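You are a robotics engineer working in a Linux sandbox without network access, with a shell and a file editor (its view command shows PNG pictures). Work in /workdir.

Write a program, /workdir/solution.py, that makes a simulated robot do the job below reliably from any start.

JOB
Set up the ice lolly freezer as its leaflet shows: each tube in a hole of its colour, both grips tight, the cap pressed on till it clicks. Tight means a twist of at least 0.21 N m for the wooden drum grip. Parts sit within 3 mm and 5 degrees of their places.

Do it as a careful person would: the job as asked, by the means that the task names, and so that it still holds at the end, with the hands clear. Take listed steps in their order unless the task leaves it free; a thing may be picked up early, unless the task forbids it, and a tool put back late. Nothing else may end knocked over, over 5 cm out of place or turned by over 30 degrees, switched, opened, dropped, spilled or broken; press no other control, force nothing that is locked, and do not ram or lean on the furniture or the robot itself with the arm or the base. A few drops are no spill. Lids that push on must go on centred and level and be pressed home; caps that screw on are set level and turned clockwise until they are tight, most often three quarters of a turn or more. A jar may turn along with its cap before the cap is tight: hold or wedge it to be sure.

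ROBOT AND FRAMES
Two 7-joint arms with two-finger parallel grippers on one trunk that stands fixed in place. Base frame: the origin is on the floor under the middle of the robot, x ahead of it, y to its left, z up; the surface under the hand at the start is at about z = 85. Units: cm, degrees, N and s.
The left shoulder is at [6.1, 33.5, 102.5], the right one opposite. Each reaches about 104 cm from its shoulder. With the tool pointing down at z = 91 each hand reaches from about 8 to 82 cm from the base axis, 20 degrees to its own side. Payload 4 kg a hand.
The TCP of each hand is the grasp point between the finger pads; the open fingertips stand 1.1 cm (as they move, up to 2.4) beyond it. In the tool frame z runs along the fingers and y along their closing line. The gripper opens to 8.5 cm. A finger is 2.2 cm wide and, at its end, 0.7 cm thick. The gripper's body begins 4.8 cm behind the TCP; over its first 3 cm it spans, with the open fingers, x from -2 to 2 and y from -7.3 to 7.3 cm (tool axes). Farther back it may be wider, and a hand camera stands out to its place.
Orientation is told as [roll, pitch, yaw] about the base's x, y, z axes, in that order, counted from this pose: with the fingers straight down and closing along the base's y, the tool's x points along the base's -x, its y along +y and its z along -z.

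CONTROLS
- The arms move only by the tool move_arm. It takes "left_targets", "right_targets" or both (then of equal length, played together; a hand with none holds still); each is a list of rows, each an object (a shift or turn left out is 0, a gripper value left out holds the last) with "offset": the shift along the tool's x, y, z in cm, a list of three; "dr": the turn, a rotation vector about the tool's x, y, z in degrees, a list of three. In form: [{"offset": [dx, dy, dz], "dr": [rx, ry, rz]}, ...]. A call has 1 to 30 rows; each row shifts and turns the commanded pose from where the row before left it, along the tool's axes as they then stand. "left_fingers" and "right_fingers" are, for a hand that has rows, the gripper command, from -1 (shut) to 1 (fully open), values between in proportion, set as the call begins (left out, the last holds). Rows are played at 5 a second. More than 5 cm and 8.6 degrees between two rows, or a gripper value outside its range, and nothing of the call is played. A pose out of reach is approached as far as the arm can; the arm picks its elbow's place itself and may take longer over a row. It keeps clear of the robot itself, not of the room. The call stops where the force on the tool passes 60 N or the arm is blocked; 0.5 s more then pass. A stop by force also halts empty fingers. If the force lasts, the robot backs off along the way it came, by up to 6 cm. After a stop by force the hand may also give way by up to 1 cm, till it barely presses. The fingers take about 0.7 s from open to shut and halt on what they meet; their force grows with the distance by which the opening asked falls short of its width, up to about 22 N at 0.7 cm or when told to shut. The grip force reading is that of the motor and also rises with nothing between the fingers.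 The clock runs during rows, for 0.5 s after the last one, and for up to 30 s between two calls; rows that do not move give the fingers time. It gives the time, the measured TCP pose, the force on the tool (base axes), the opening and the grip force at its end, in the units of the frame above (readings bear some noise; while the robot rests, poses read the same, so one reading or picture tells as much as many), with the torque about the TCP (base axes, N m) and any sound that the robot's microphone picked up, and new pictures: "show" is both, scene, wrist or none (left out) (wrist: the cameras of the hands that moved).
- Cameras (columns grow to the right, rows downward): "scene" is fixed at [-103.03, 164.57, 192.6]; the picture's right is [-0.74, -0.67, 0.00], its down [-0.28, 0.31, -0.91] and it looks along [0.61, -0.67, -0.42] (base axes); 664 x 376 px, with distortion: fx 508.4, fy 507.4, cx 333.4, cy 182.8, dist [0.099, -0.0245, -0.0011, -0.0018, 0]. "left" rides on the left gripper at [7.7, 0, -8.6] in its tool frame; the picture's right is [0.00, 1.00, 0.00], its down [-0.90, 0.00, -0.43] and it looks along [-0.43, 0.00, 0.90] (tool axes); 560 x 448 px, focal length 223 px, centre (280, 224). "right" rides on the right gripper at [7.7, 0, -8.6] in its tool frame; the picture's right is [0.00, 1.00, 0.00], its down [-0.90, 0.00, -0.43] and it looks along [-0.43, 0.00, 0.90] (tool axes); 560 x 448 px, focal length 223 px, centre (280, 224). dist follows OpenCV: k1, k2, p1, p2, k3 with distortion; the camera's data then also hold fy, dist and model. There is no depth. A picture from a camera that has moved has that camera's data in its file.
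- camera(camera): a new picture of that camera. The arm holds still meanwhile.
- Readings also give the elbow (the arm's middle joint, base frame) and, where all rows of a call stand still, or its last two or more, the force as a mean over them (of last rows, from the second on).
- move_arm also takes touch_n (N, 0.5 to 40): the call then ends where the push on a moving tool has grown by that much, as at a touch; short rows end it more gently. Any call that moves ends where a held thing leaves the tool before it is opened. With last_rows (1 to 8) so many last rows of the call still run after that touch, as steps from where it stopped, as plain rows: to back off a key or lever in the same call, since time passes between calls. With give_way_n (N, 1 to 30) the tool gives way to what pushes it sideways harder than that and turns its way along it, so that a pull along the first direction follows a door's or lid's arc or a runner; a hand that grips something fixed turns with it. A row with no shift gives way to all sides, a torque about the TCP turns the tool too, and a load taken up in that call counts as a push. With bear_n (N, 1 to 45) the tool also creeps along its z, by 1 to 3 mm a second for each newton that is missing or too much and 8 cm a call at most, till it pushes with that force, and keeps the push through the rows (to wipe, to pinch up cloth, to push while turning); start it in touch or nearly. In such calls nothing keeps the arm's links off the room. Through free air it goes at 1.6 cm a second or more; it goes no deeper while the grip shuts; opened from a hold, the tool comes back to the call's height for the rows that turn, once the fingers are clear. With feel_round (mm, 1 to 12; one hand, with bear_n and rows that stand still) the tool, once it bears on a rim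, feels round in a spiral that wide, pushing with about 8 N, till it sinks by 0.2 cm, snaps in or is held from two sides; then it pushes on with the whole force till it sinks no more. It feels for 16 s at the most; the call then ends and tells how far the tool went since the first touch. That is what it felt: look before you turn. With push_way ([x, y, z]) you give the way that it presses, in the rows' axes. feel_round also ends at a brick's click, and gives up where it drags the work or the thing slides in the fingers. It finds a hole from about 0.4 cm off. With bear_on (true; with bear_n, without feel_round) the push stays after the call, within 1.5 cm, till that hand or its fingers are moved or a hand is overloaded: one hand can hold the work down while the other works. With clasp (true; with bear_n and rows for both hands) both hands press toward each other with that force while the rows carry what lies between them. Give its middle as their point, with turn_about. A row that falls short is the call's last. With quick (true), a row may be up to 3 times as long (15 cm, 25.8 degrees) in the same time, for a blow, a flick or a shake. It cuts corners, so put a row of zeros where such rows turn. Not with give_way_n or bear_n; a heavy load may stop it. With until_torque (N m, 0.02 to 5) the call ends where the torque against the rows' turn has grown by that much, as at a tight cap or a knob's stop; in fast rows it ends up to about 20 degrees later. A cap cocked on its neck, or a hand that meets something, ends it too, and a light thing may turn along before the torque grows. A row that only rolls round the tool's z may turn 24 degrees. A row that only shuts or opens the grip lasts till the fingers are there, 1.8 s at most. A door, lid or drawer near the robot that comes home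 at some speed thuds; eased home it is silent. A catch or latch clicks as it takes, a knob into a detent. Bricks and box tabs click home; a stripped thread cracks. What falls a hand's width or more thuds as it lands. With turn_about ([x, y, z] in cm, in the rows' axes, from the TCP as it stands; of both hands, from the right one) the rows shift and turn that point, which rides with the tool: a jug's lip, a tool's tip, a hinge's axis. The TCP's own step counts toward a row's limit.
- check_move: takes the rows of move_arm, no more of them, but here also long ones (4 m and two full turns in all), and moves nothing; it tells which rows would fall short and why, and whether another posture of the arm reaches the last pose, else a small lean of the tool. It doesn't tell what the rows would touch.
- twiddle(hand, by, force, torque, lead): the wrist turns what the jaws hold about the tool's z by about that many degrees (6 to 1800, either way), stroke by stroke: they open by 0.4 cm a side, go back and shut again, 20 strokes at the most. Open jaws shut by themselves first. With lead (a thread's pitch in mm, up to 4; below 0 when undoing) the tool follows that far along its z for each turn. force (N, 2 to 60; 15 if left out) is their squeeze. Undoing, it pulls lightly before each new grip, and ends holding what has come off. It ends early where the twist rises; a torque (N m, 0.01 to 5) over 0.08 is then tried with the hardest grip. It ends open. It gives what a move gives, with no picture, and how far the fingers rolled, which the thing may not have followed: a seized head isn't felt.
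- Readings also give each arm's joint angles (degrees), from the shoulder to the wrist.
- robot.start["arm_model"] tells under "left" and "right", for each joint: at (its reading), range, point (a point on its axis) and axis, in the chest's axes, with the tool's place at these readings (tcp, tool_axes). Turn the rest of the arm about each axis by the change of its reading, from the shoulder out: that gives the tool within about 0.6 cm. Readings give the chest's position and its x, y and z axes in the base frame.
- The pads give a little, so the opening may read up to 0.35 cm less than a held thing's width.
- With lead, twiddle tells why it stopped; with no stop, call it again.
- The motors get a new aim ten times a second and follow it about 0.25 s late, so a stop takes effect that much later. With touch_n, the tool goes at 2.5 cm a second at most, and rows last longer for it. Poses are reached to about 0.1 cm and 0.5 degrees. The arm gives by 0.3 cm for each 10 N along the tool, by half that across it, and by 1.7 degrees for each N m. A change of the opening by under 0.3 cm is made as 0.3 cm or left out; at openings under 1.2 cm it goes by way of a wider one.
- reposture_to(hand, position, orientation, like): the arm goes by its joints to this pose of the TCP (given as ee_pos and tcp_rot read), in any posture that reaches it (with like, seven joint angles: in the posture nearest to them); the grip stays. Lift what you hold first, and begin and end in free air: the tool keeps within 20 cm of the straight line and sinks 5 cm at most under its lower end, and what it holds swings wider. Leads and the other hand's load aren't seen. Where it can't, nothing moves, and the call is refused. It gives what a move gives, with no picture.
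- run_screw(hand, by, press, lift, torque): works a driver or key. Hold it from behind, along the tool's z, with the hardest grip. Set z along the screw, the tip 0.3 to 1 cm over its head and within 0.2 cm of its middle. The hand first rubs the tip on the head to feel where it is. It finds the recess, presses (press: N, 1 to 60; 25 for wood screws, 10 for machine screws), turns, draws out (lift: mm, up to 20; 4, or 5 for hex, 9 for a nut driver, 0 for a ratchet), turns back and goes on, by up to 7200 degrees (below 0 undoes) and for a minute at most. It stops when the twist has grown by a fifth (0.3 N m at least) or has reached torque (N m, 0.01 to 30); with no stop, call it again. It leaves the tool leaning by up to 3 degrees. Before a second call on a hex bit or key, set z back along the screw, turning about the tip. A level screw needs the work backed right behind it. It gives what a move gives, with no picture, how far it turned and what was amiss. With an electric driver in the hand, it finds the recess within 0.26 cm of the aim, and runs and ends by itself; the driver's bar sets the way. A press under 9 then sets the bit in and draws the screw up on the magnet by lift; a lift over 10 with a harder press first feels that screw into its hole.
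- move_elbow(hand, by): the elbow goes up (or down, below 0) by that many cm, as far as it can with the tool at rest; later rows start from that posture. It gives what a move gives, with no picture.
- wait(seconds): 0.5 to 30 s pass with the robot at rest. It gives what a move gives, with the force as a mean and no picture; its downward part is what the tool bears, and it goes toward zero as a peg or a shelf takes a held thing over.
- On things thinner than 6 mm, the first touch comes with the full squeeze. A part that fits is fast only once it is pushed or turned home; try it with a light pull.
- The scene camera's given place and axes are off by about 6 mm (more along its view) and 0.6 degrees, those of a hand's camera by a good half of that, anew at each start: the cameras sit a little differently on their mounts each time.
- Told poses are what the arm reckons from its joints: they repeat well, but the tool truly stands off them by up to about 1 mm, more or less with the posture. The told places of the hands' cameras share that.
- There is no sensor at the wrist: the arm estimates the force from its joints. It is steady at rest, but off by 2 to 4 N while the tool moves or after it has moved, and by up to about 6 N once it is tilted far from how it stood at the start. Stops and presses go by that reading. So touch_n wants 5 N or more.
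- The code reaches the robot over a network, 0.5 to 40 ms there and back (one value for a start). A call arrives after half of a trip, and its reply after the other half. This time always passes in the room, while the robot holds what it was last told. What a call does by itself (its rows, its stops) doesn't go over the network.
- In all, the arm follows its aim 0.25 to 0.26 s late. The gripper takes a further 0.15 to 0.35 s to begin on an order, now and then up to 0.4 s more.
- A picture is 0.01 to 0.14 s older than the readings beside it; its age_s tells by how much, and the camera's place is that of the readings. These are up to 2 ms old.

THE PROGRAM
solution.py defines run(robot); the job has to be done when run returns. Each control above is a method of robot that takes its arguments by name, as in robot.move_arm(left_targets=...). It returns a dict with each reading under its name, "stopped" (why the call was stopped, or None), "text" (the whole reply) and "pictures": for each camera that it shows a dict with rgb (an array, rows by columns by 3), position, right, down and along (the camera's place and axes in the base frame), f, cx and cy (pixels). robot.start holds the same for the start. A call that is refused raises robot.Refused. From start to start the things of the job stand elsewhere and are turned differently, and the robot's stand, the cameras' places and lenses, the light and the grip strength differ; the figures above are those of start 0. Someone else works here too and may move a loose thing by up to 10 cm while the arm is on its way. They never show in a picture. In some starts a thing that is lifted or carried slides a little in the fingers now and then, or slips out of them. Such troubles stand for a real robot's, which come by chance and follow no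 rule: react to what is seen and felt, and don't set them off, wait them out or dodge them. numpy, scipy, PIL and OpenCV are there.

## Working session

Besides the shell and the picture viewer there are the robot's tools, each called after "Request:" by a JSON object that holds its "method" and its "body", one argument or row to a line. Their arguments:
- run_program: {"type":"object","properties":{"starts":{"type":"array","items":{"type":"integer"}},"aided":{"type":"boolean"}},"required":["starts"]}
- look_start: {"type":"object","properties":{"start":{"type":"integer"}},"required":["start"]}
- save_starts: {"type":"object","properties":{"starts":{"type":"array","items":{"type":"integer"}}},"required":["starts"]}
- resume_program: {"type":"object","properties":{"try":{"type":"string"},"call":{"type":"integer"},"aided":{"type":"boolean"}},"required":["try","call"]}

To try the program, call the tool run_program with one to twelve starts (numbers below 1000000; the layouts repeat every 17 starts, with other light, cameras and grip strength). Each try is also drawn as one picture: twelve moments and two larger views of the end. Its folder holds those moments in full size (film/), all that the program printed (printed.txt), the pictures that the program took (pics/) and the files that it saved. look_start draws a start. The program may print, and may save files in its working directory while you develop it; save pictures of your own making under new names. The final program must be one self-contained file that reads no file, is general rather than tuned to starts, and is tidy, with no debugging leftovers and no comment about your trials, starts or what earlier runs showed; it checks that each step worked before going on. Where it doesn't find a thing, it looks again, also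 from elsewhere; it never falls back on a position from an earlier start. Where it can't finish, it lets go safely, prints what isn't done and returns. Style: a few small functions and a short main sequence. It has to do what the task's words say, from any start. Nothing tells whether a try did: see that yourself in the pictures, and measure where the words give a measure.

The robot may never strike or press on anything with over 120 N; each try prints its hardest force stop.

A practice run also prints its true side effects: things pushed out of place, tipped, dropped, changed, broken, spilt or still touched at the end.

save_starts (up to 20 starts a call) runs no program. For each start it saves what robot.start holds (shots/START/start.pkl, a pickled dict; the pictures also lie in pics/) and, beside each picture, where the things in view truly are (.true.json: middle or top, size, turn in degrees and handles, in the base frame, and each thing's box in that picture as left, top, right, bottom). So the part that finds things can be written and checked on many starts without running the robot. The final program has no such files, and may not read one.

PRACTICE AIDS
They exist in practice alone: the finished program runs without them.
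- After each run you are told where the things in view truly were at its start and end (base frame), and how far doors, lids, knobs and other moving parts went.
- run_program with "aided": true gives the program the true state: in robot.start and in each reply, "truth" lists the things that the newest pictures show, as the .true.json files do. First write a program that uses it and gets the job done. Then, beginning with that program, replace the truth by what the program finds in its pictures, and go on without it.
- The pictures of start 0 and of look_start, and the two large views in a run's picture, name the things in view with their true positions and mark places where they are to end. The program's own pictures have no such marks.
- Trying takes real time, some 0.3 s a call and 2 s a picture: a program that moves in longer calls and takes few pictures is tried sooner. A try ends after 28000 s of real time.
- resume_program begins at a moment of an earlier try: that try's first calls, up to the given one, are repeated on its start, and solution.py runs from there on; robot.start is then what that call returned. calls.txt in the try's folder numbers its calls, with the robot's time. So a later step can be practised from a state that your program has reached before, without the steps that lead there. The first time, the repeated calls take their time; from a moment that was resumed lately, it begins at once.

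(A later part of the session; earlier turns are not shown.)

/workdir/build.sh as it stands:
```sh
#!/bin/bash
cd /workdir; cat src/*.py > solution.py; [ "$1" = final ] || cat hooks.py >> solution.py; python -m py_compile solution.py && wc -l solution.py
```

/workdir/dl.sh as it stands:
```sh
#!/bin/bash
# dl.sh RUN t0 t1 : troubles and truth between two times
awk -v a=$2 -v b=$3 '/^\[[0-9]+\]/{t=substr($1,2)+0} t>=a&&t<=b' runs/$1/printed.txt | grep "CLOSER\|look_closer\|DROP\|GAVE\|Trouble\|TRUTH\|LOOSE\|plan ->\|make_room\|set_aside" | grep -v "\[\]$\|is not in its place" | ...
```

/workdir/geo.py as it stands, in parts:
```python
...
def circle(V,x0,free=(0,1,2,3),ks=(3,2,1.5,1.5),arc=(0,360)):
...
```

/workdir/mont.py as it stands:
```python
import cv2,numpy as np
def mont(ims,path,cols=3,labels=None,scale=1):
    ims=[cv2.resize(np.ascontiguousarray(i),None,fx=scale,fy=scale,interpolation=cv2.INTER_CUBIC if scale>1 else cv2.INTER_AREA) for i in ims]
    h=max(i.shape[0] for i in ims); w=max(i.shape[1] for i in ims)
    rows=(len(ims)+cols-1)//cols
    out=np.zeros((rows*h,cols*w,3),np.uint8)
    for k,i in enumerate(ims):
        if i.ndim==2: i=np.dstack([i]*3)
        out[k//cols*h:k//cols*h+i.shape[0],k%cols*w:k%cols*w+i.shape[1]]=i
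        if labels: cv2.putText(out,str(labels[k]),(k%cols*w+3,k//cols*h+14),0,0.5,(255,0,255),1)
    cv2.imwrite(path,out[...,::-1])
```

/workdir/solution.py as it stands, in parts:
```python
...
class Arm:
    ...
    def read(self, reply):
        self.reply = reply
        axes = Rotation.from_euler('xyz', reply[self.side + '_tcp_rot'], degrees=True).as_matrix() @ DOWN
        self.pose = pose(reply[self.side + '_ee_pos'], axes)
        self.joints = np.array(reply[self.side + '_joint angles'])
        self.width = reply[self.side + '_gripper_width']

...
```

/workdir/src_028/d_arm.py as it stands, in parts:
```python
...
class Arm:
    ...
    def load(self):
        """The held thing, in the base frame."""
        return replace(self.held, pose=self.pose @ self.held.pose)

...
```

```bash
cd /workdir && ./dl.sh 036_start215 0 1000 170 | head -20; grep "STEP\|twiddl" runs/036_start215/printed.txt | sed -E 's/ +/ /g' | cut -c1-200; n=$(grep -n "plan -> right grip" runs/036_start215/printed.txt | tail -1 | cut -d: -f1); sed -n "$n,$((n+14))p" runs/036_start215/printed.txt | sed -E 's/ +/ /g' | cut -c1-170
```

```text
[517] plan -> right grip [39.02 5.3 87.21] ax[-0.57 -0.82 0.01] s0.55 lean -75.0 foot [2.51 0. 2.82] p1 spin 0 (1.5s)
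!the grip is not where it was
[658] look_closer ['grip [ 57.99 -21.53 88.66] ax[ 0.09 0.66 -0.75] s0.34']
[696] CLOSER [ 57.99 -21.53] [] pics [16, 17, 18]
[696] plan -> right grip [37.59 4.97 87.24] ax[-0.63 -0.77 -0.01] s0.44 lean -75.0 foot [2.51 0. 2.82] p1 spin 0 (8.0s)
[735] plan -> left grip [ 37.97 0.1 117.85] ax[-0.01 0.62 0.78] s0.00 lean 0.0 foot [-0. 0. 7.9] p0 spin -60 (0.5s)
[777] STEP 7 set_part True in 260
[848] l twiddl 0 [ 35.51 10. 105.95] F [ 0.1 -0.8 0.3] w 4.08 q [ 8 12 -36 93 8 77 149] fingers rolled: 870.0 strokes: 6
[904] l twiddl 0 [ 35.55 10. 105.75] F [0. 0.7 0.5] w 4.08 q [-11 19 -66 94 18 78 112] fingers rolled: 562.0 strokes: 5 stopped: the twist at the wrist rose to the torque asked for
[906] STEP 8 tighten True in 129
[696] plan -> right grip [37.59 4.97 87.24] ax[-0.63 -0.77 -0.01] s0.44 lean -75.0 foot [2.51 0. 2.82] p1 spin 0 (8.0s)
[715] r move_a 9 [ 38.87 0.71 104.89] F [0.1 0.4 1.8] w 8.52 q [ 31 15 -3 93 -20 63 22]
[716] r move_a 2 [ 38.81 0.67 100.85] F [2.3 0.4 1.8] w 8.52 q [ 31 17 -4 98 -21 56 25]
[718] r move_a 1 {'right_fingers': -0.12188235294117644} [ 38.8 0.66 100.87] F [2. 0.4 1.4] w 3.72 q [ 31 16 -4 99 -21 56 25]
[719] fit#2 grip [37.62 4.92 87.22] ax[-0.63 -0.78 -0.01] s0.44 moved [ 0.03 -0.05 -0.02] [ 0. -0. 0.3] pics [19]
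[720] r move_a 5 [38.62 3.76 92.96] F [-1.4 1.2 1.2] w 3.72 q [ 34 24 -4 104 -24 43 28]
[721] fit#3 grip [37.57 4.9 87.21] ax[-0.63 -0.78 -0.01] s0.39 moved [-0.04 -0.02 -0. ] [-0. 0. -0.1] pics [19, 20]
[724] r move_a 9 {'touch_n': 8} [38.49 5.23 89.15] F [1.7 1.3 1.4] w 3.72 q [ 35 29 -5 105 -25 37 29]
[725] r move_a 1 {'right_fingers': -1.0} [38.48 5.23 89.13] F [2. 1.3 1.7] w 2.72 q [ 35 29 -5 105 -25 37 29]
[728] r move_a 13 {'touch_n': 10} [42.03 5.12 90.55] F [ 0.1 0.3 -0.2] w 2.72 q [ 33 30 -4 98 -24 42 29]
[729] r move_a 6 [ 42.3 1.11 100.8 ] F [-1.2 1.4 0.3] w 2.72 q [ 30 20 -3 92 -21 58 27]
[729] hand_over right passes 1
[734] r move_a 20 [ 37.51 -1.85 118.42] F [ 1. 1.3 -0.6] w 2.72 q [ 35 -6 6 100 -27 57 -118]
[735] check_hold #4 grip lean -75.3 foot [2.53 0. 2.7 ] -> lean -76.0 foot [ 2.66 -0. 2.63] s0.47 (0.4s)
[735] plan -> left grip [ 37.97 0.1 117.85] ax[-0.01 0.62 0.78] s0.00 lean 0.0 foot [-0. 0. 7.9] p0 spin -60 (0.5s)
```

```bash
cd /workdir && export OMP_NUM_THREADS=1 && rm -rf src_036 && cp -r src src_036 && ./build.sh final && cp solution.py final_037.py && awk 'length>120' solution.py | wc -l; grep -n "open(\|pickle\|truth\|import \|print(" solution.py; python3 -m pyflakes solution.py 2>&1 | head; python3 -c "import ast;ast.parse(open('solution.py').read());print('ok')"; diff final_027.py solution.py; cat endf.py
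```

```text
1442 solution.py
0
7:from contextlib import contextmanager, suppress
8:from dataclasses import dataclass, replace
9:from functools import cache, partial
10:from itertools import product
12:import cv2
13:import numpy as np
14:from scipy.spatial.transform import Rotation
1322:            print('Trouble:', trouble)
1420:            print('Trouble:', trouble)
1442:    print('Not done: ' + ', '.join(name for name, *_ in steps) if steps else 'The freezer is set up.')
python3.13: No module named pyflakes
ok
213a214,230
> def balanced(rgb, casts):
>     """A picture with its greys made grey. casts gathers the tint of the palest pixels in one camera's pictures."""
>     def tint(pixels):
>         return np.median(pixels / pixels.mean(1, keepdims=True), 0)
> 
>     def paleness(pixels):
>         return pixels.min(1) / pixels.max(1)
> 
>     lit = rgb[(rgb.max(-1) > 0.27) & (rgb.max(-1) < 0.96)]
>     if len(lit) < 500:
>         return rgb
>     casts.append(tint(lit[paleness(lit) >= np.percentile(paleness(lit), 70)]))
>     cast = np.median(casts, 0)
>     grey = lit[paleness(lit / cast) > 0.75]
>     return rgb / (tint(grey) if len(grey) > 500 else cast)
> 
> 
217c234
<     def __init__(self, raw, mount, opening=8.5):
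---
>     def __init__(self, raw, mount, opening, casts):
222,225c239
<         rgb = raw['rgb'].astype(np.float32) / 255
<         top = rgb.max(-1)
<         grey = rgb[(top > 0.27) & (top < 0.96) & (rgb.min(-1) > 0.75 * top)]
<         self.rgb = rgb / np.median(grey / grey.mean(1, keepdims=True), 0) if len(grey) > 500 else rgb
---
>         self.rgb = balanced(raw['rgb'].astype(np.float32) / 255, casts)
574c588
<         self.mount = np.eye(4)
---
>         self.mount, self.casts = np.eye(4), []
609c623
<         return Picture(self.robot.camera(camera=self.side)['pictures'][self.side], self.mount, self.width)
---
>         return Picture(self.robot.camera(camera=self.side)['pictures'][self.side], self.mount, self.width, self.casts)
788c802
<     drag: float = 0           # it is first drawn this far along its axis, out from under something
---
>     drag: tuple = (0, 0, 0)   # it is first drawn by this, in its own axes, out from under something
849c863,864
<     return waists + heads + [replace(grasp, cost=grasp.cost + 4, drag=drag) for grasp in waists for drag in (-3.5, 3.5)]
---
>     return waists + heads + [replace(grasp, cost=grasp.cost + 4 + abs(aside), drag=(0, aside, along))
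>                              for grasp in waists for along, aside, _ in 3.5 * heading(np.arange(0, 360, 45))]
872c887
<             way_out = pose(grasp.drag * thing.pose[:3, 2]) @ path[2:]
---
>             way_out = pose(thing.pose[:3, :3] @ grasp.drag) @ path[2:]
875c890
<             path = np.concatenate([path, way_out]) if grasp.drag else path
---
>             path = np.concatenate([path, way_out]) if any(grasp.drag) else path
946,947c961,962
<             if grasp.drag:
<                 thing.pose = thing.pose @ pose(grasp.drag * UP)
---
>             if any(grasp.drag):
>                 thing.pose = thing.pose @ pose(grasp.drag)
"""the last hand picture from high over the plate, for runs without hooks"""
import sys,glob,json,cv2,numpy as np
from mont import mont
ims=[];labs=[]
for run in sys.argv[1:]:
    fs=sorted(glob.glob(f'runs/{run}/pics/*_left.json'),key=lambda f:int(f.split('/')[-1].split('_')[0]))
    for f in fs[::-1]:
        d=json.load(open(f))
        if abs(d['position'][2]-118.4)<0.5 and d['along'][2]<-0.85: break
    im=cv2.imread(f[:-4]+'png')[...,::-1]
    ims.append(np.ascontiguousarray(im[100:380,140:420])); labs.append(run.split('start')[1]+' '+f.split('/')[-1][:4])
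mont(ims,'/workdir/v/a.png',cols=4,labels=labs)
```

Request:
{"method": "run_program", "body": {
  "starts": [155,156,157,158,159,160,161,162,163,164,165,166],
  "aided": false
}}

```text
start 155: the program ran to its end; ended at 1432 s after 749 calls; force stops 0; side effects: none; picture: runs/037_start155/film.png
truly, at the start (base frame, cm): ice lolly drum middle [34.9, 13.0, 92.9], turned -90.0 degrees; tube plate middle [41.8, 47.0, 86.9], turned 96.0 degrees; red lolly tube middle [23.0, -7.5, 91.3], turned -90.0 degrees; green lolly tube middle [28.0, -7.5, 91.3], turned -90.0 degrees; orange lolly tube middle [38.7, -7.7, 91.3], turned 58.0 degrees; orange lolly tube middle [37.0, -16.6, 91.3], turned 127.0 degrees; green lolly tube middle [16.8, -30.6, 86.1], turned -57.0 degrees; red lolly tube middle [23.0, -12.5, 91.3], turned -90.0 degrees; red lolly tube middle [23.0, -17.5, 91.3], turned -90.0 degrees; green lolly tube middle [28.0, -17.5, 91.3], turned -90.0 degrees; orange lolly tube middle [50.9, -18.7, 91.3], turned -90.0 degrees; orange lolly tube middle [37.2, -23.4, 91.3], turned -110.0 degrees; green lolly tube middle [28.9, -32.3, 86.3], turned 157.0 degrees; red lolly tube middle [23.0, -22.5, 91.3], turned -90.0 degrees; salt basket middle [23.7, 45.0, 89.6], turned -90.0 degrees; yellow stick cup middle [43.9, -24.2, 91.3], turned -9.0 degrees
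truly, at the end (base frame, cm): ice lolly drum middle [34.9, 13.0, 92.9], turned -90.0 degrees; tube plate middle [35.6, 13.1, 99.4], turned -90.0 degrees; red lolly tube middle [37.4, 20.0, 95.6], turned 12.0 degrees; green lolly tube middle [40.5, 8.0, 95.6], turned -60.0 degrees; orange lolly tube middle [42.6, 11.2, 95.6], turned -57.0 degrees; orange lolly tube middle [42.6, 15.0, 95.6], turned -122.0 degrees; green lolly tube middle [30.5, 7.9, 95.6], turned 75.0 degrees; red lolly tube middle [37.4, 6.2, 95.6], turned 83.0 degrees; red lolly tube middle [33.7, 6.1, 95.6], turned -77.0 degrees; green lolly tube middle [40.5, 18.3, 95.6], turned -85.0 degrees; orange lolly tube middle [28.5, 15.1, 95.6], turned 174.0 degrees; orange lolly tube middle [28.5, 11.1, 95.6], turned -151.0 degrees; green lolly tube middle [30.4, 18.3, 95.6], turned 135.0 degrees; red lolly tube middle [33.7, 20.1, 95.6], turned 8.0 degrees; salt basket middle [35.5, 13.2, 98.4], turned 27.0 degrees; yellow stick cup middle [26.7, 4.2, 95.7], turned -105.0 degrees
The freezer is set up.

start 156: the program ran to its end; ended at 1483 s after 784 calls; force stops 0; side effects: none; picture: runs/037_start156/film.png
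truly, at the start (base frame, cm): ice lolly drum middle [41.0, 22.1, 92.9], turned -90.0 degrees; tube plate middle [49.6, 57.0, 86.9], turned -1.0 degrees; red lolly tube middle [29.0, 1.7, 91.3], turned -90.0 degrees; green lolly tube middle [34.0, 1.7, 91.3], turned -90.0 degrees; orange lolly tube middle [39.0, 1.6, 91.3], turned -90.0 degrees; orange lolly tube middle [39.0, -3.4, 91.3], turned -90.0 degrees; green lolly tube middle [34.0, -3.3, 91.3], turned -90.0 degrees; red lolly tube middle [29.0, -3.3, 91.3], turned -90.0 degrees; red lolly tube middle [29.0, -8.3, 91.3], turned -90.0 degrees; green lolly tube middle [34.0, -8.3, 91.3], turned -90.0 degrees; orange lolly tube middle [53.0, -8.3, 91.3], turned 16.0 degrees; orange lolly tube middle [50.8, -13.9, 91.3], turned -82.0 degrees; green lolly tube middle [34.0, -13.3, 91.3], turned -90.0 degrees; red lolly tube middle [29.0, -13.3, 91.3], turned -90.0 degrees; salt basket middle [33.4, 66.2, 87.3], turned -25.0 degrees; yellow stick cup middle [56.2, -14.2, 91.3], turned -80.0 degrees
truly, at the end (base frame, cm): ice lolly drum middle [41.0, 22.1, 92.9], turned -90.0 degrees; tube plate middle [41.5, 22.2, 99.4], turned 90.0 degrees; red lolly tube middle [43.3, 15.2, 95.6], turned 135.0 degrees; green lolly tube middle [36.3, 27.4, 95.6], turned 62.0 degrees; orange lolly tube middle [48.5, 20.2, 95.6], turned -143.0 degrees; orange lolly tube middle [48.5, 24.0, 95.6], turned 176.0 degrees; green lolly tube middle [36.5, 17.0, 95.6], turned 71.0 degrees; red lolly tube middle [43.5, 29.1, 95.6], turned -46.0 degrees; red lolly tube middle [39.7, 29.2, 95.6], turned -32.0 degrees; green lolly tube middle [46.6, 16.9, 95.6], turned -176.0 degrees; orange lolly tube middle [34.4, 24.1, 95.6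], turned 131.0 degrees; orange lolly tube middle [34.3, 20.2, 95.6], turned -120.0 degrees; green lolly tube middle [46.7, 27.3, 95.6], turned 61.0 degrees; red lolly tube middle [39.5, 15.0, 95.6], turned -79.0 degrees; salt basket middle [41.7, 22.2, 98.4], turned -85.0 degrees; yellow stick cup middle [32.7, 13.3, 95.7], turned -178.0 degrees
Trouble: the cap is not where it was
Trouble: the cap is not in its place
The freezer is set up.

start 157: the program ran to its end; ended at 1354 s after 726 calls; force stops 0; side effects: none; picture: runs/037_start157/film.png
truly, at the start (base frame, cm): ice lolly drum middle [34.9, 18.0, 92.9], turned -90.0 degrees; tube plate middle [40.5, 46.0, 86.9], turned -90.0 degrees; red lolly tube middle [38.4, -20.1, 91.3], turned -170.0 degrees; green lolly tube middle [28.0, -2.5, 91.3], turned -90.0 degrees; orange lolly tube middle [33.0, -2.5, 91.3], turned -90.0 degrees; orange lolly tube middle [33.0, -7.5, 91.3], turned -90.0 degrees; green lolly tube middle [39.3, -7.6, 91.3], turned 81.0 degrees; red lolly tube middle [23.0, -7.5, 91.3], turned -90.0 degrees; red lolly tube middle [23.0, -12.5, 91.3], turned -90.0 degrees; green lolly tube middle [28.0, -12.5, 91.3], turned -90.0 degrees; orange lolly tube middle [33.0, -12.5, 91.3], turned -90.0 degrees; orange lolly tube middle [48.6, -18.1, 91.3], turned 12.0 degrees; green lolly tube middle [30.7, -26.6, 86.3], turned -137.0 degrees; red lolly tube middle [23.0, -17.5, 91.3], turned -90.0 degrees; salt basket middle [23.7, 50.0, 89.6], turned -90.0 degrees; yellow stick cup middle [38.9, -13.9, 91.3], turned -41.0 degrees
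truly, at the end (base frame, cm): ice lolly drum middle [34.9, 18.0, 92.9], turned -90.0 degrees; tube plate middle [35.5, 18.0, 99.4], turned 90.0 degrees; red lolly tube middle [33.6, 11.0, 95.6], turned -106.0 degrees; green lolly tube middle [40.6, 12.9, 95.6], turned -66.0 degrees; orange lolly tube middle [42.6, 16.1, 95.6], turned -129.0 degrees; orange lolly tube middle [42.5, 19.8, 95.6], turned 102.0 degrees; green lolly tube middle [30.4, 23.2, 95.6], turned -131.0 degrees; red lolly tube middle [37.3, 11.0, 95.6], turned 86.0 degrees; red lolly tube middle [33.5, 25.0, 95.6], turned -78.0 degrees; green lolly tube middle [40.8, 23.1, 95.6], turned 77.0 degrees; orange lolly tube middle [28.5, 20.0, 95.6], turned 140.0 degrees; orange lolly tube middle [28.6, 16.2, 95.6], turned -33.0 degrees; green lolly tube middle [30.4, 13.0, 95.6], turned 167.0 degrees; salt basket middle [35.5, 18.0, 98.4], turned 7.0 degrees; yellow stick cup middle [26.7, 9.2, 95.7], turned 177.0 degrees; wooden drum grip middle [35.5, 31.0, 102.5], turned 89.0 degrees
The freezer is set up.

start 158: the program ran to its end; ended at 1378 s after 732 calls; force stops 0; side effects: none; picture: runs/037_start158/film.png
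truly, at the start (base frame, cm): ice lolly drum middle [34.9, 18.0, 92.9], turned -90.0 degrees; tube plate middle [40.5, 46.0, 86.9], turned -90.0 degrees; red lolly tube middle [37.9, -2.8, 91.3], turned -22.0 degrees; green lolly tube middle [28.0, -2.5, 91.3], turned -90.0 degrees; orange lolly tube middle [48.1, -16.4, 91.3], turned 86.0 degrees; orange lolly tube middle [33.0, -7.5, 91.3], turned -90.0 degrees; green lolly tube middle [28.0, -7.5, 91.3], turned -90.0 degrees; red lolly tube middle [23.0, -7.5, 91.3], turned -90.0 degrees; red lolly tube middle [23.0, -12.5, 91.3], turned -90.0 degrees; green lolly tube middle [28.0, -12.5, 91.3], turned -90.0 degrees; orange lolly tube middle [33.0, -12.5, 91.3], turned -90.0 degrees; orange lolly tube middle [35.9, -21.4, 91.3], turned 68.0 degrees; green lolly tube middle [24.3, -23.2, 90.5], turned 54.0 degrees; red lolly tube middle [30.1, -21.2, 91.3], turned 35.0 degrees; salt basket middle [23.7, 50.0, 89.6], turned -90.0 degrees; yellow stick cup middle [41.8, -20.0, 91.3], turned 25.0 degrees
truly, at the end (base frame, cm): ice lolly drum middle [34.9, 18.0, 92.9], turned -90.0 degrees; tube plate middle [35.6, 17.9, 99.4], turned 90.0 degrees; red lolly tube middle [37.5, 11.0, 95.6], turned 164.0 degrees; green lolly tube middle [40.6, 12.7, 95.6], turned -165.0 degrees; orange lolly tube middle [28.6, 16.0, 95.6], turned -138.0 degrees; orange lolly tube middle [42.6, 15.9, 95.6], turned -142.0 degrees; green lolly tube middle [30.6, 23.1, 95.6], turned 60.0 degrees; red lolly tube middle [37.5, 24.9, 95.6], turned -40.0 degrees; red lolly tube middle [33.5, 25.0, 95.6], turned -87.0 degrees; green lolly tube middle [30.6, 12.7, 95.6], turned 75.0 degrees; orange lolly tube middle [42.6, 19.9,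 95.6], turned -5.0 degrees; orange lolly tube middle [28.4, 19.8, 95.6], turned 138.0 degrees; green lolly tube middle [40.8, 23.0, 95.6], turned -138.0 degrees; red lolly tube middle [33.7, 10.8, 95.6], turned 52.0 degrees; salt basket middle [35.6, 17.9, 98.4], turned 10.0 degrees; yellow stick cup middle [26.8, 9.1, 95.7], turned -74.0 degrees
The freezer is set up.

start 159: the program ran to its end; ended at 1344 s after 708 calls; force stops 0; side effects: none; picture: runs/037_start159/film.png
truly, at the start (base frame, cm): ice lolly drum middle [39.9, 8.0, 92.9], turned -90.0 degrees; tube plate middle [45.5, 36.0, 86.9], turned -90.0 degrees; red lolly tube middle [42.7, -33.2, 90.5], turned 0.0 degrees; green lolly tube middle [33.0, -12.5, 91.3], turned -90.0 degrees; orange lolly tube middle [38.0, -12.5, 91.3], turned -90.0 degrees; orange lolly tube middle [38.0, -17.5, 91.3], turned -90.0 degrees; green lolly tube middle [33.0, -17.5, 91.3], turned -90.0 degrees; red lolly tube middle [28.0, -17.5, 91.3], turned -90.0 degrees; red lolly tube middle [28.0, -22.5, 91.3], turned -90.0 degrees; green lolly tube middle [33.0, -22.5, 91.3], turned -90.0 degrees; orange lolly tube middle [38.0, -22.5, 91.3], turned -90.0 degrees; orange lolly tube middle [37.9, -31.1, 91.3], turned -22.0 degrees; green lolly tube middle [33.0, -27.5, 91.3], turned -90.0 degrees; red lolly tube middle [28.2, -33.2, 90.5], turned -105.0 degrees; salt basket middle [28.7, 40.0, 89.6], turned -90.0 degrees; yellow stick cup middle [49.2, -28.7, 91.3], turned -13.0 degrees
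truly, at the end (base frame, cm): ice lolly drum middle [39.9, 8.0, 92.9], turned -90.0 degrees; tube plate middle [40.5, 8.1, 99.4], turned -90.0 degrees; red lolly tube middle [42.4, 1.1, 95.6], turned 111.0 degrees; green lolly tube middle [45.6, 13.2, 95.6], turned -136.0 degrees; orange lolly tube middle [47.5, 10.0, 95.6], turned -70.0 degrees; green lolly tube middle [35.4, 13.2, 95.6], turned -30.0 degrees; red lolly tube middle [38.5, 15.1, 95.6], turned -48.0 degrees; red lolly tube middle [38.5, 1.0, 95.6], turned 79.0 degrees; green lolly tube middle [35.4, 2.9, 95.6], turned -110.0 degrees; orange lolly tube middle [33.4, 10.0, 95.6], turned 167.0 degrees; orange lolly tube middle [33.4, 6.1, 95.6], turned 137.0 degrees; green lolly tube middle [45.5, 2.8, 95.6], turned 4.0 degrees; red lolly tube middle [42.3, 15.2, 95.6], turned 139.0 degrees; salt basket middle [40.5, 8.2, 98.4], turned 43.0 degrees; yellow stick cup middle [31.7, -0.8, 95.7], turned -102.0 degrees; wooden drum grip middle [40.5, -5.0, 102.5], turned 12.0 degrees
The freezer is set up.

start 160: the program ran to its end; ended at 1353 s after 720 calls; force stops 0; side effects: none; picture: runs/037_start160/film.png
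truly, at the start (base frame, cm): ice lolly drum middle [34.9, 18.0, 92.9], turned -90.0 degrees; tube plate middle [40.5, 46.0, 86.9], turned -90.0 degrees; red lolly tube middle [23.0, -2.5, 91.3], turned -90.0 degrees; green lolly tube middle [28.0, -2.5, 91.3], turned -90.0 degrees; orange lolly tube middle [36.6, -1.5, 91.3], turned -168.0 degrees; orange lolly tube middle [33.0, -7.5, 91.3], turned -90.0 degrees; green lolly tube middle [28.0, -7.5, 91.3], turned -90.0 degrees; red lolly tube middle [23.0, -7.5, 91.3], turned -90.0 degrees; red lolly tube middle [23.0, -12.5, 91.3], turned -90.0 degrees; green lolly tube middle [41.8, -19.6, 91.3], turned 61.0 degrees; orange lolly tube middle [33.0, -12.5, 91.3], turned -90.0 degrees; orange lolly tube middle [36.3, -27.5, 86.3], turned -3.0 degrees; green lolly tube middle [27.5, -27.5, 86.3], turned 177.0 degrees; red lolly tube middle [23.0, -17.5, 91.3], turned -90.0 degrees; salt basket middle [24.8, 56.2, 89.6], turned 91.0 degrees; yellow stick cup middle [50.8, -12.3, 91.3], turned 172.0 degrees
truly, at the end (base frame, cm): ice lolly drum middle [34.9, 18.0, 92.9], turned -90.0 degrees; tube plate middle [35.6, 18.0, 99.4], turned 90.0 degrees; red lolly tube middle [33.8, 25.1, 95.6], turned -33.0 degrees; green lolly tube middle [40.7, 12.7, 95.6], turned -168.0 degrees; orange lolly tube middle [28.6, 20.0, 95.6], turned -25.0 degrees; orange lolly tube middle [42.7, 16.0, 95.6], turned -138.0 degrees; green lolly tube middle [40.9, 23.2, 95.6], turned 75.0 degrees; red lolly tube middle [33.8, 10.9, 95.6], turned 60.0 degrees; red lolly tube middle [37.5, 11.0, 95.6], turned 84.0 degrees; green lolly tube middle [30.6, 23.2, 95.6], turned 131.0 degrees; orange lolly tube middle [42.7, 19.8,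 95.6], turned 1.0 degrees; orange lolly tube middle [28.5, 16.2, 95.6], turned 13.0 degrees; green lolly tube middle [30.6, 12.8, 95.6], turned 121.0 degrees; red lolly tube middle [37.6, 24.9, 95.6], turned -16.0 degrees; salt basket middle [35.6, 17.9, 98.4], turned -168.0 degrees; yellow stick cup middle [26.8, 9.2, 95.7], turned 56.0 degrees
The freezer is set up.

start 161: the program ran to its end; ended at 1644 s after 858 calls; force stops 0; side effects: none; picture: runs/037_start161/film.png
truly, at the start (base frame, cm): ice lolly drum middle [39.9, 8.0, 92.9], turned -90.0 degrees; tube plate middle [45.5, 36.0, 86.9], turned -90.0 degrees; red lolly tube middle [28.0, -12.5, 91.3], turned -90.0 degrees; green lolly tube middle [51.3, -26.2, 91.3], turned 59.0 degrees; orange lolly tube middle [38.0, -12.5, 91.3], turned -90.0 degrees; orange lolly tube middle [38.0, -17.5, 91.3], turned -90.0 degrees; green lolly tube middle [33.0, -17.5, 91.3], turned -90.0 degrees; red lolly tube middle [28.0, -17.5, 91.3], turned -90.0 degrees; red lolly tube middle [28.0, -22.5, 91.3], turned -90.0 degrees; green lolly tube middle [43.5, -18.4, 91.3], turned -124.0 degrees; orange lolly tube middle [33.3, -37.2, 86.3], turned 18.0 degrees; orange lolly tube middle [39.5, -33.2, 90.5], turned 178.0 degrees; green lolly tube middle [33.0, -27.5, 91.3], turned -90.0 degrees; red lolly tube middle [28.0, -27.5, 91.3], turned -90.0 degrees; yellow stick cup middle [44.8, -24.0, 91.3], turned 0.0 degrees; wooden drum grip middle [50.5, -13.6, 87.2], turned 93.0 degrees
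truly, at the end (base frame, cm): ice lolly drum middle [39.9, 8.0, 92.9], turned -90.0 degrees; tube plate middle [40.5, 8.0, 99.4], turned -90.0 degrees; red lolly tube middle [42.3, 1.1, 95.6], turned 80.0 degrees; green lolly tube middle [35.5, 13.2, 95.6], turned -66.0 degrees; orange lolly tube middle [47.4, 6.0, 95.6], turned -135.0 degrees; orange lolly tube middle [47.6, 9.8, 95.6], turned -91.0 degrees; green lolly tube middle [45.6, 2.8, 95.6], turned -90.0 degrees; red lolly tube middle [42.5, 14.9, 95.6], turned -38.0 degrees; red lolly tube middle [38.8, 15.1, 95.6], turned 15.0 degrees; green lolly tube middle [45.6, 13.1, 95.6], turned 105.0 degrees; orange lolly tube middle [33.4, 6.1, 95.6], turned 168.0 degrees; orange lolly tube middle [33.6, 10.0, 95.6], turned 88.0 degrees; green lolly tube middle [35.4, 2.9, 95.6], turned 1.0 degrees; red lolly tube middle [38.7, 1.1, 95.6], turned -72.0 degrees; salt basket middle [40.5, 8.0, 98.4], turned -53.0 degrees; yellow stick cup middle [31.6, -0.8, 95.7], turned -118.0 degrees
Trouble: the cap is not where it was
Trouble: the cap is not in its place
Trouble: the green tube has left the fingers
Trouble: the green tube is not in its place
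The freezer is set up.

start 162: the program ran to its end; ended at 1696 s after 872 calls; force stops 0; side effects: none; picture: runs/037_start162/film.png
truly, at the start (base frame, cm): ice lolly drum middle [34.9, 28.0, 92.9], turned -90.0 degrees; tube plate middle [40.5, 56.0, 86.9], turned -90.0 degrees; red lolly tube middle [23.0, 7.5, 91.3], turned -90.0 degrees; green lolly tube middle [37.6, -1.9, 91.3], turned -90.0 degrees; orange lolly tube middle [33.0, 7.5, 91.3], turned -90.0 degrees; orange lolly tube middle [33.0, 2.5, 91.3], turned -90.0 degrees; green lolly tube middle [28.0, 2.5, 91.3], turned -90.0 degrees; red lolly tube middle [46.0, -11.0, 91.3], turned -167.0 degrees; red lolly tube middle [47.4, -4.2, 91.3], turned -20.0 degrees; green lolly tube middle [28.0, -2.5, 91.3], turned -90.0 degrees; orange lolly tube middle [38.9, 2.8, 91.3], turned 159.0 degrees; orange lolly tube middle [38.7, -17.5, 86.3], turned -16.0 degrees; green lolly tube middle [28.0, -7.5, 91.3], turned -90.0 degrees; red lolly tube middle [27.5, -13.2, 90.5], turned -61.0 degrees; salt basket middle [20.7, 66.8, 89.6], turned -95.0 degrees; yellow stick cup middle [41.0, -7.0, 91.3], turned -90.0 degrees
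truly, at the end (base frame, cm): ice lolly drum middle [34.9, 28.0, 92.9], turned -90.0 degrees; tube plate middle [35.5, 27.9, 99.4], turned -90.0 degrees; red lolly tube middle [37.4, 20.9, 95.6], turned 172.0 degrees; green lolly tube middle [30.4, 22.7, 95.6], turned -24.0 degrees; orange lolly tube middle [28.5, 29.8, 95.6], turned 90.0 degrees; orange lolly tube middle [42.6, 29.7, 95.6], turned -84.0 degrees; red lolly tube middle [33.6, 34.9, 95.6], turned -104.0 degrees; red lolly tube middle [33.7, 20.8, 95.6], turned 166.0 degrees; green lolly tube middle [40.5, 22.7, 95.6], turned -175.0 degrees; orange lolly tube middle [42.4, 25.9, 95.6], turned -175.0 degrees; orange lolly tube middle [28.3, 26.0, 95.6], turned 165.0 degrees; green lolly tube middle [30.4, 33.1, 95.6], turned 92.0 degrees; red lolly tube middle [37.4, 34.9, 95.6], turned -41.0 degrees; salt basket middle [35.5, 28.0, 98.4], turned 10.0 degrees; yellow stick cup middle [26.6, 19.2, 95.7], turned 120.0 degrees; wooden drum grip middle [35.5, 41.0, 102.5], turned -140.0 degrees
Trouble: the red tube has left the fingers
Trouble: the red tube is not in its place
Trouble: the green tube has left the fingers
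Trouble: the green tube is not in its place
The freezer is set up.

start 163: the program ran to its end; ended at 1386 s after 724 calls; force stops 0; side effects: none; picture: runs/037_start163/film.png
truly, at the start (base frame, cm): ice lolly drum middle [34.9, 18.0, 92.9], turned -90.0 degrees; tube plate middle [40.5, 46.0, 86.9], turned -90.0 degrees; red lolly tube middle [23.4, -27.5, 86.3], turned -169.0 degrees; green lolly tube middle [28.0, -2.5, 91.3], turned -90.0 degrees; orange lolly tube middle [46.8, -12.5, 91.3], turned -88.0 degrees; orange lolly tube middle [49.6, -17.7, 91.3], turned -66.0 degrees; green lolly tube middle [28.0, -7.5, 91.3], turned -90.0 degrees; red lolly tube middle [36.8, -7.4, 91.3], turned 100.0 degrees; red lolly tube middle [23.0, -12.5, 91.3], turned -90.0 degrees; green lolly tube middle [28.0, -12.5, 91.3], turned -90.0 degrees; orange lolly tube middle [33.0, -12.5, 91.3], turned -90.0 degrees; orange lolly tube middle [33.0, -17.5, 91.3], turned -90.0 degrees; green lolly tube middle [37.5, -21.8, 91.3], turned -87.0 degrees; red lolly tube middle [23.0, -17.5, 91.3], turned -90.0 degrees; salt basket middle [25.8, 53.7, 89.6], turned 19.0 degrees; yellow stick cup middle [41.0, -17.0, 91.3], turned -90.0 degrees
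truly, at the end (base frame, cm): ice lolly drum middle [34.9, 18.0, 92.9], turned -90.0 degrees; tube plate middle [35.6, 18.0, 99.4], turned 90.0 degrees; red lolly tube middle [33.7, 10.9, 95.6], turned 47.0 degrees; green lolly tube middle [40.6, 12.8, 95.6], turned -172.0 degrees; orange lolly tube middle [28.5, 19.9, 95.6], turned 6.0 degrees; orange lolly tube middle [28.6, 16.0, 95.6], turned 91.0 degrees; green lolly tube middle [40.9, 23.1, 95.6], turned -11.0 degrees; red lolly tube middle [37.5, 11.0, 95.6], turned -43.0 degrees; red lolly tube middle [33.6, 25.0, 95.6], turned -73.0 degrees; green lolly tube middle [30.5, 23.2, 95.6], turned 101.0 degrees; orange lolly tube middle [42.6, 16.0, 95.6], turned -137.0 degrees; green lolly tube middle [30.6, 12.8, 95.6], turned 158.0 degrees; salt basket middle [35.6, 18.0, 98.4], turned 122.0 degrees; yellow stick cup middle [26.6, 9.2, 95.7], turned 133.0 degrees; wooden drum grip middle [35.4, 5.0, 102.5], turned 19.0 degrees; blue basket cap middle [35.6, 18.0, 101.9], turned 18.0 degrees
The freezer is set up.

start 164: the program ran to its end; ended at 1686 s after 863 calls; force stops 0; side effects: none; picture: runs/037_start164/film.png
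truly, at the start (base frame, cm): ice lolly drum middle [34.9, 23.0, 92.9], turned -90.0 degrees; tube plate middle [40.5, 51.0, 86.9], turned -90.0 degrees; red lolly tube middle [23.0, 2.5, 91.3], turned -90.0 degrees; green lolly tube middle [28.0, 2.5, 91.3], turned -90.0 degrees; orange lolly tube middle [33.0, 2.5, 91.3], turned -90.0 degrees; orange lolly tube middle [47.7, -7.1, 91.3], turned 49.0 degrees; green lolly tube middle [28.0, -2.5, 91.3], turned -90.0 degrees; red lolly tube middle [23.0, -2.5, 91.3], turned -90.0 degrees; red lolly tube middle [49.5, -13.2, 91.3], turned -28.0 degrees; green lolly tube middle [39.1, -22.2, 86.3], turned -154.0 degrees; orange lolly tube middle [33.0, -7.5, 91.3], turned -90.0 degrees; orange lolly tube middle [33.0, -12.5, 91.3], turned -90.0 degrees; green lolly tube middle [42.8, -18.3, 90.5], turned 166.0 degrees; red lolly tube middle [23.0, -12.5, 91.3], turned -90.0 degrees; salt basket middle [25.2, 59.2, 89.6], turned -156.0 degrees; yellow stick cup middle [38.7, -10.5, 91.3], turned 31.0 degrees
truly, at the end (base frame, cm): ice lolly drum middle [34.9, 23.0, 92.9], turned -90.0 degrees; tube plate middle [35.5, 22.8, 99.4], turned 90.0 degrees; red lolly tube middle [33.8, 29.8, 95.6], turned 106.0 degrees; green lolly tube middle [40.7, 27.9, 95.6], turned 67.0 degrees; orange lolly tube middle [42.6, 20.8, 95.6], turned -91.0 degrees; orange lolly tube middle [28.6, 21.1, 95.6], turned 57.0 degrees; green lolly tube middle [40.7, 17.5, 95.6], turned -170.0 degrees; red lolly tube middle [37.5, 29.8, 95.6], turned -46.0 degrees; red lolly tube middle [33.7, 15.7, 95.6], turned 45.0 degrees; green lolly tube middle [30.4, 17.6, 95.6], turned 146.0 degrees; orange lolly tube middle [42.6, 24.7, 95.6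], turned 104.0 degrees; orange lolly tube middle [28.6, 24.7, 95.6], turned 118.0 degrees; green lolly tube middle [30.6, 28.0, 95.6], turned -117.0 degrees; red lolly tube middle [37.4, 15.8, 95.6], turned 174.0 degrees; salt basket middle [35.7, 22.8, 98.4], turned 122.0 degrees; yellow stick cup middle [26.7, 14.1, 95.7], turned -33.0 degrees
Trouble: the orange tube has left the fingers
Trouble: the orange tube is not in its place
Trouble: the cup has left the fingers
Trouble: the cup is not in its place
The freezer is set up.

start 165: the program ran to its end; ended at 1680 s after 881 calls; force stops 0; side effects: none; picture: runs/037_start165/film.png
truly, at the start (base frame, cm): ice lolly drum middle [34.9, 23.0, 92.9], turned -90.0 degrees; tube plate middle [40.5, 51.0, 86.9], turned -90.0 degrees; red lolly tube middle [23.0, 2.5, 91.3], turned -90.0 degrees; green lolly tube middle [28.0, 2.5, 91.3], turned -90.0 degrees; orange lolly tube middle [33.0, 2.5, 91.3], turned -90.0 degrees; orange lolly tube middle [48.8, -7.8, 91.3], turned -15.0 degrees; green lolly tube middle [38.0, -23.6, 86.3], turned 180.0 degrees; red lolly tube middle [23.0, -2.5, 91.3], turned -90.0 degrees; red lolly tube middle [23.0, -7.5, 91.3], turned -90.0 degrees; green lolly tube middle [31.5, -22.5, 86.3], turned 3.0 degrees; orange lolly tube middle [50.4, -14.4, 91.3], turned -28.0 degrees; orange lolly tube middle [39.1, 2.6, 91.3], turned 101.0 degrees; green lolly tube middle [28.0, -12.5, 91.3], turned -90.0 degrees; red lolly tube middle [28.0, -7.5, 91.3], turned -17.0 degrees; salt basket middle [23.7, 55.0, 89.6], turned -90.0 degrees; yellow stick cup middle [40.6, -10.1, 91.3], turned 94.0 degrees
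truly, at the end (base frame, cm): ice lolly drum middle [35.0, 23.0, 92.9], turned -90.0 degrees; tube plate middle [35.6, 23.0, 99.4], turned -90.0 degrees; green lolly tube middle [40.6, 17.6, 95.6], turned -90.0 degrees; orange lolly tube middle [42.5, 21.0, 95.6], turned -90.0 degrees; orange lolly tube middle [28.7, 25.0, 95.6], turned 88.0 degrees; green lolly tube middle [30.5, 17.8, 95.6], turned -17.0 degrees; red lolly tube middle [37.3, 16.0, 95.6], turned 77.0 degrees; green lolly tube middle [30.6, 28.2, 95.6], turned 14.0 degrees; orange lolly tube middle [28.6, 21.1, 95.6], turned -62.0 degrees; orange lolly tube middle [42.7, 24.7, 95.6], turned 119.0 degrees; red lolly tube middle [33.7, 15.9, 95.6], turned 48.0 degrees; salt basket middle [35.7, 23.0, 98.4], turned 9.0 degrees; yellow stick cup middle [26.7, 14.1, 95.7], turned -49.0 degrees; wooden drum grip middle [35.5, 36.0, 102.5], turned -63.0 degrees; wooden drum grip middle [35.5, 10.0, 102.5], turned 14.0 degrees; blue basket cap middle [35.7, 23.0, 101.8], turned -25.0 degrees
Trouble: the grip is not where it was
Trouble: the grip is not in its place
Trouble: the green tube has left the fingers
Trouble: the green tube is not in its place
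The freezer is set up.

start 166: the program ran to its end; ended at 1439 s after 748 calls; force stops 0; side effects: none; picture: runs/037_start166/film.png
truly, at the start (base frame, cm): ice lolly drum middle [39.9, 13.0, 92.9], turned -90.0 degrees; tube plate middle [45.5, 41.0, 86.9], turned -90.0 degrees; red lolly tube middle [40.1, -32.4, 86.3], turned 17.0 degrees; green lolly tube middle [33.0, -7.5, 91.3], turned -90.0 degrees; orange lolly tube middle [38.0, -7.5, 91.3], turned -90.0 degrees; orange lolly tube middle [38.0, -12.5, 91.3], turned -90.0 degrees; green lolly tube middle [33.0, -12.5, 91.3], turned -90.0 degrees; red lolly tube middle [55.0, -21.0, 91.3], turned 46.0 degrees; red lolly tube middle [35.5, -32.5, 86.3], turned -161.0 degrees; green lolly tube middle [33.0, -17.5, 91.3], turned -90.0 degrees; orange lolly tube middle [38.0, -17.5, 91.3], turned -90.0 degrees; orange lolly tube middle [38.0, -22.5, 91.3], turned -90.0 degrees; green lolly tube middle [44.7, -28.2, 90.5], turned -84.0 degrees; red lolly tube middle [28.0, -22.5, 91.3], turned -90.0 degrees; salt basket middle [30.8, 50.4, 89.6], turned -16.0 degrees; yellow stick cup middle [47.8, -20.5, 91.3], turned 10.0 degrees
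truly, at the end (base frame, cm): ice lolly drum middle [39.9, 13.0, 92.9], turned -90.0 degrees; tube plate middle [40.5, 13.1, 99.4], turned 90.0 degrees; red lolly tube middle [38.7, 6.2, 95.6], turned 120.0 degrees; green lolly tube middle [45.5, 7.9, 95.6], turned -122.0 degrees; orange lolly tube middle [47.5, 11.0, 95.6], turned -152.0 degrees; orange lolly tube middle [47.6, 14.9, 95.6], turned -69.0 degrees; green lolly tube middle [45.6, 18.2, 95.6], turned -128.0 degrees; red lolly tube middle [42.5, 6.1, 95.6], turned -15.0 degrees; red lolly tube middle [38.5, 20.2, 95.6], turned 60.0 degrees; green lolly tube middle [35.5, 18.3, 95.6], turned 104.0 degrees; orange lolly tube middle [33.6, 15.1, 95.6], turned 30.0 degrees; orange lolly tube middle [33.5, 11.4, 95.6], turned -125.0 degrees; green lolly tube middle [35.5, 8.0, 95.6], turned 120.0 degrees; red lolly tube middle [42.5, 20.0, 95.6], turned 21.0 degrees; salt basket middle [40.6, 13.0, 98.4], turned 100.0 degrees; yellow stick cup middle [31.6, 4.3, 95.7], turned -81.0 degrees
The freezer is set up.
```

```bash
cd /workdir && export OMP_NUM_THREADS=1 && cmp solution.py final_037.py && cmp solution.py runs/037_start166/solution.py; R=$(ls -d runs/037_start* | xargs -n1 basename); python3 endf.py $R && cp v/a.png v/end037.png; python3 - <<'E'
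import glob,cv2,numpy as np
from mont import mont
ims=[];labs=[]
for d in sorted(glob.glob('runs/037_start*')):
    f=sorted(glob.glob(d+'/film/*.png'))[-1]; im=cv2.imread(f)[...,::-1]
    h,w=im.shape[:2]
    c=im[int(h*0.22):int(h*0.72),int(w*0.37):int(w*0.72)]
    ims.append(np.ascontiguousarray(cv2.resize(c,(350,280),interpolation=cv2.INTER_CUBIC))); labs.append(d[-3:])
mont(ims,'v/scene037.png',cols=4,labels=labs)
E
for d in runs/037_start*; do echo -n "${d##*start}: twiddles $(grep -c twiddle $d/calls.txt); "; done
```

```text
155: twiddles 4; 156: twiddles 4; 157: twiddles 4; 158: twiddles 4; 159: twiddles 4; 160: twiddles 4; 161: twiddles 4; 162: twiddles 4; 163: twiddles 4; 164: twiddles 4; 165: twiddles 4; 166: twiddles 4; 
```

View /workdir/v/end037.png

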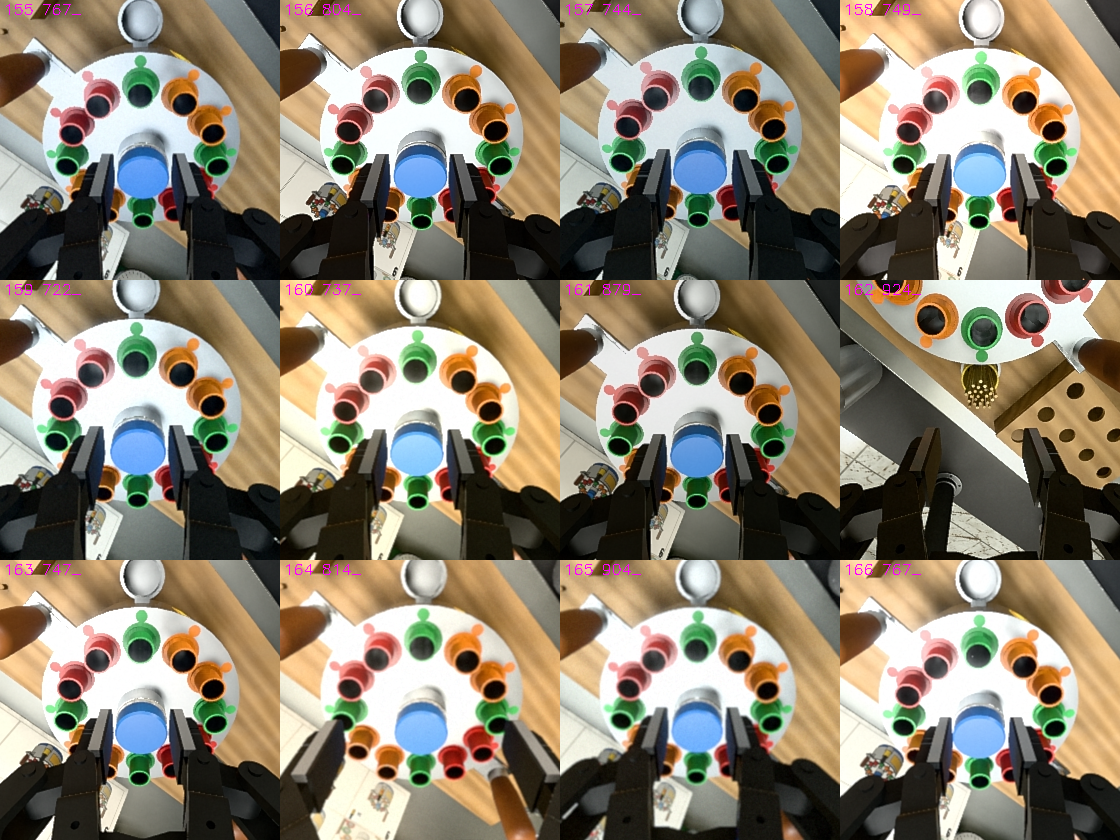

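View /workdir/v/scene037.png

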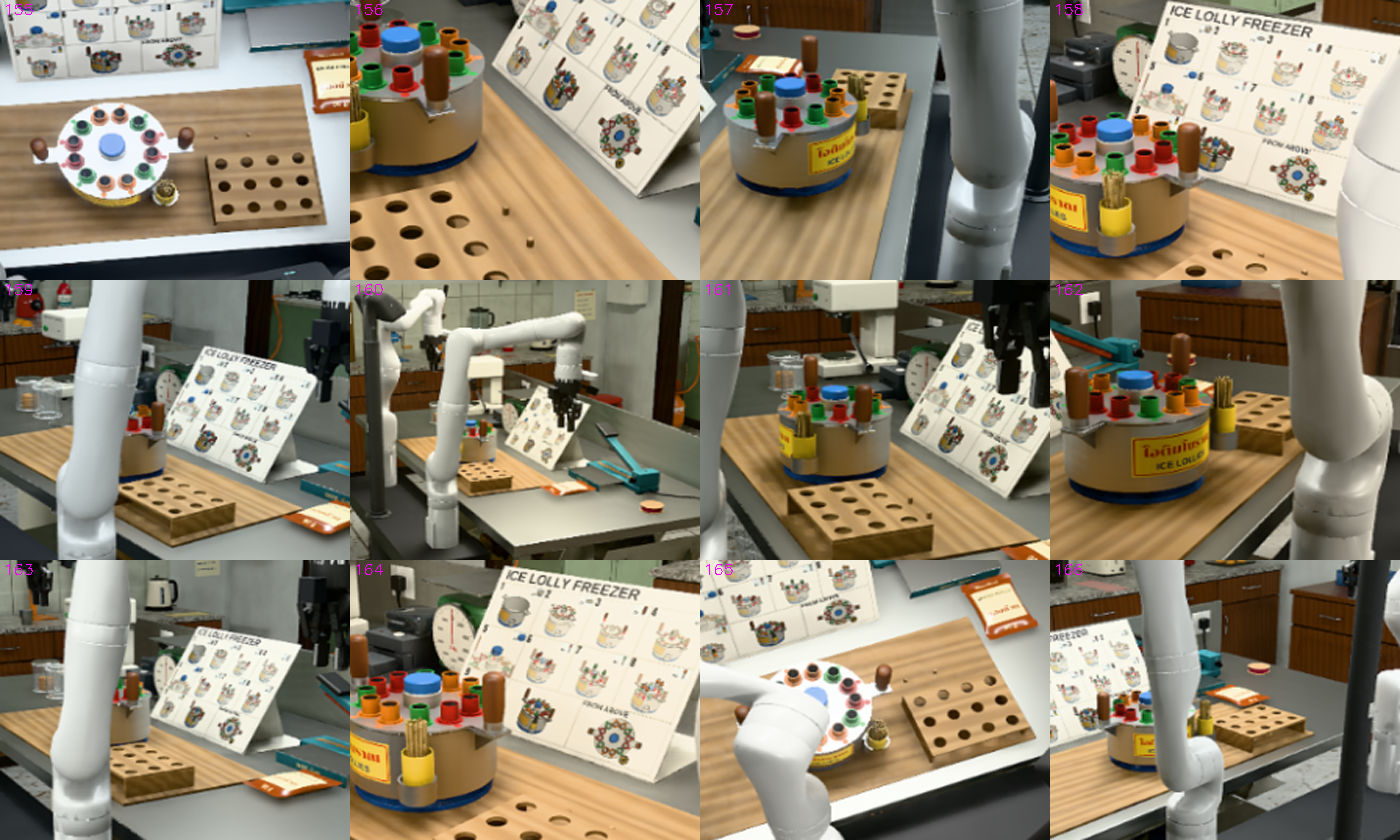

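```bash
cd /workdir && export OMP_NUM_THREADS=1 && python3 - <<'E'
import glob,json,cv2,numpy as np
from mont import mont
miss={157:[(37.4,25.0)],159:[(47.5,6.1)],162:[(40.6,33.1)],163:[(42.6,19.8),(37.5,25.0)],165:[(33.7,30.0),(37.5,30.0),(40.7,28.1)]}
ims=[];labs=[]
for s,pts in miss.items():
    fs=sorted(glob.glob(f'runs/037_start{s}/pics/*.json'),key=lambda f:int(f.split('/')[-1].split('_')[0]))
    for p in pts:
        for f in fs[::-1]:
            d=json.load(open(f))
            if 'scene' in f: continue
            v=np.array([*p,101.0])-d['position']; z=v@d['along']
            u,w=(v@d['right'])/z,(v@d['down'])/z
            if z>0 and abs(u)<1.0 and -0.85<w<0.05 and z<26: break
        im=cv2.imread(f[:-4]+'png')[...,::-1].copy()
        x,y=int(d['cx']+d['f']*u),int(d['cy']+d['f']*w)
        cv2.circle(im,(x,y),2,(255,0,255),-1)
        c=cv2.copyMakeBorder(im,70,70,70,70,0)[y:y+140,x:x+140]
        ims.append(np.ascontiguousarray(cv2.resize(c,(280,280),interpolation=cv2.INTER_CUBIC))); labs.append(f"{s} {f.split('/')[-1][:4]} of {fs[-1].split('/')[-1][:4]}")
mont(ims,'v/a.png',cols=4,labels=labs)
E
```

```text
(no output)
```

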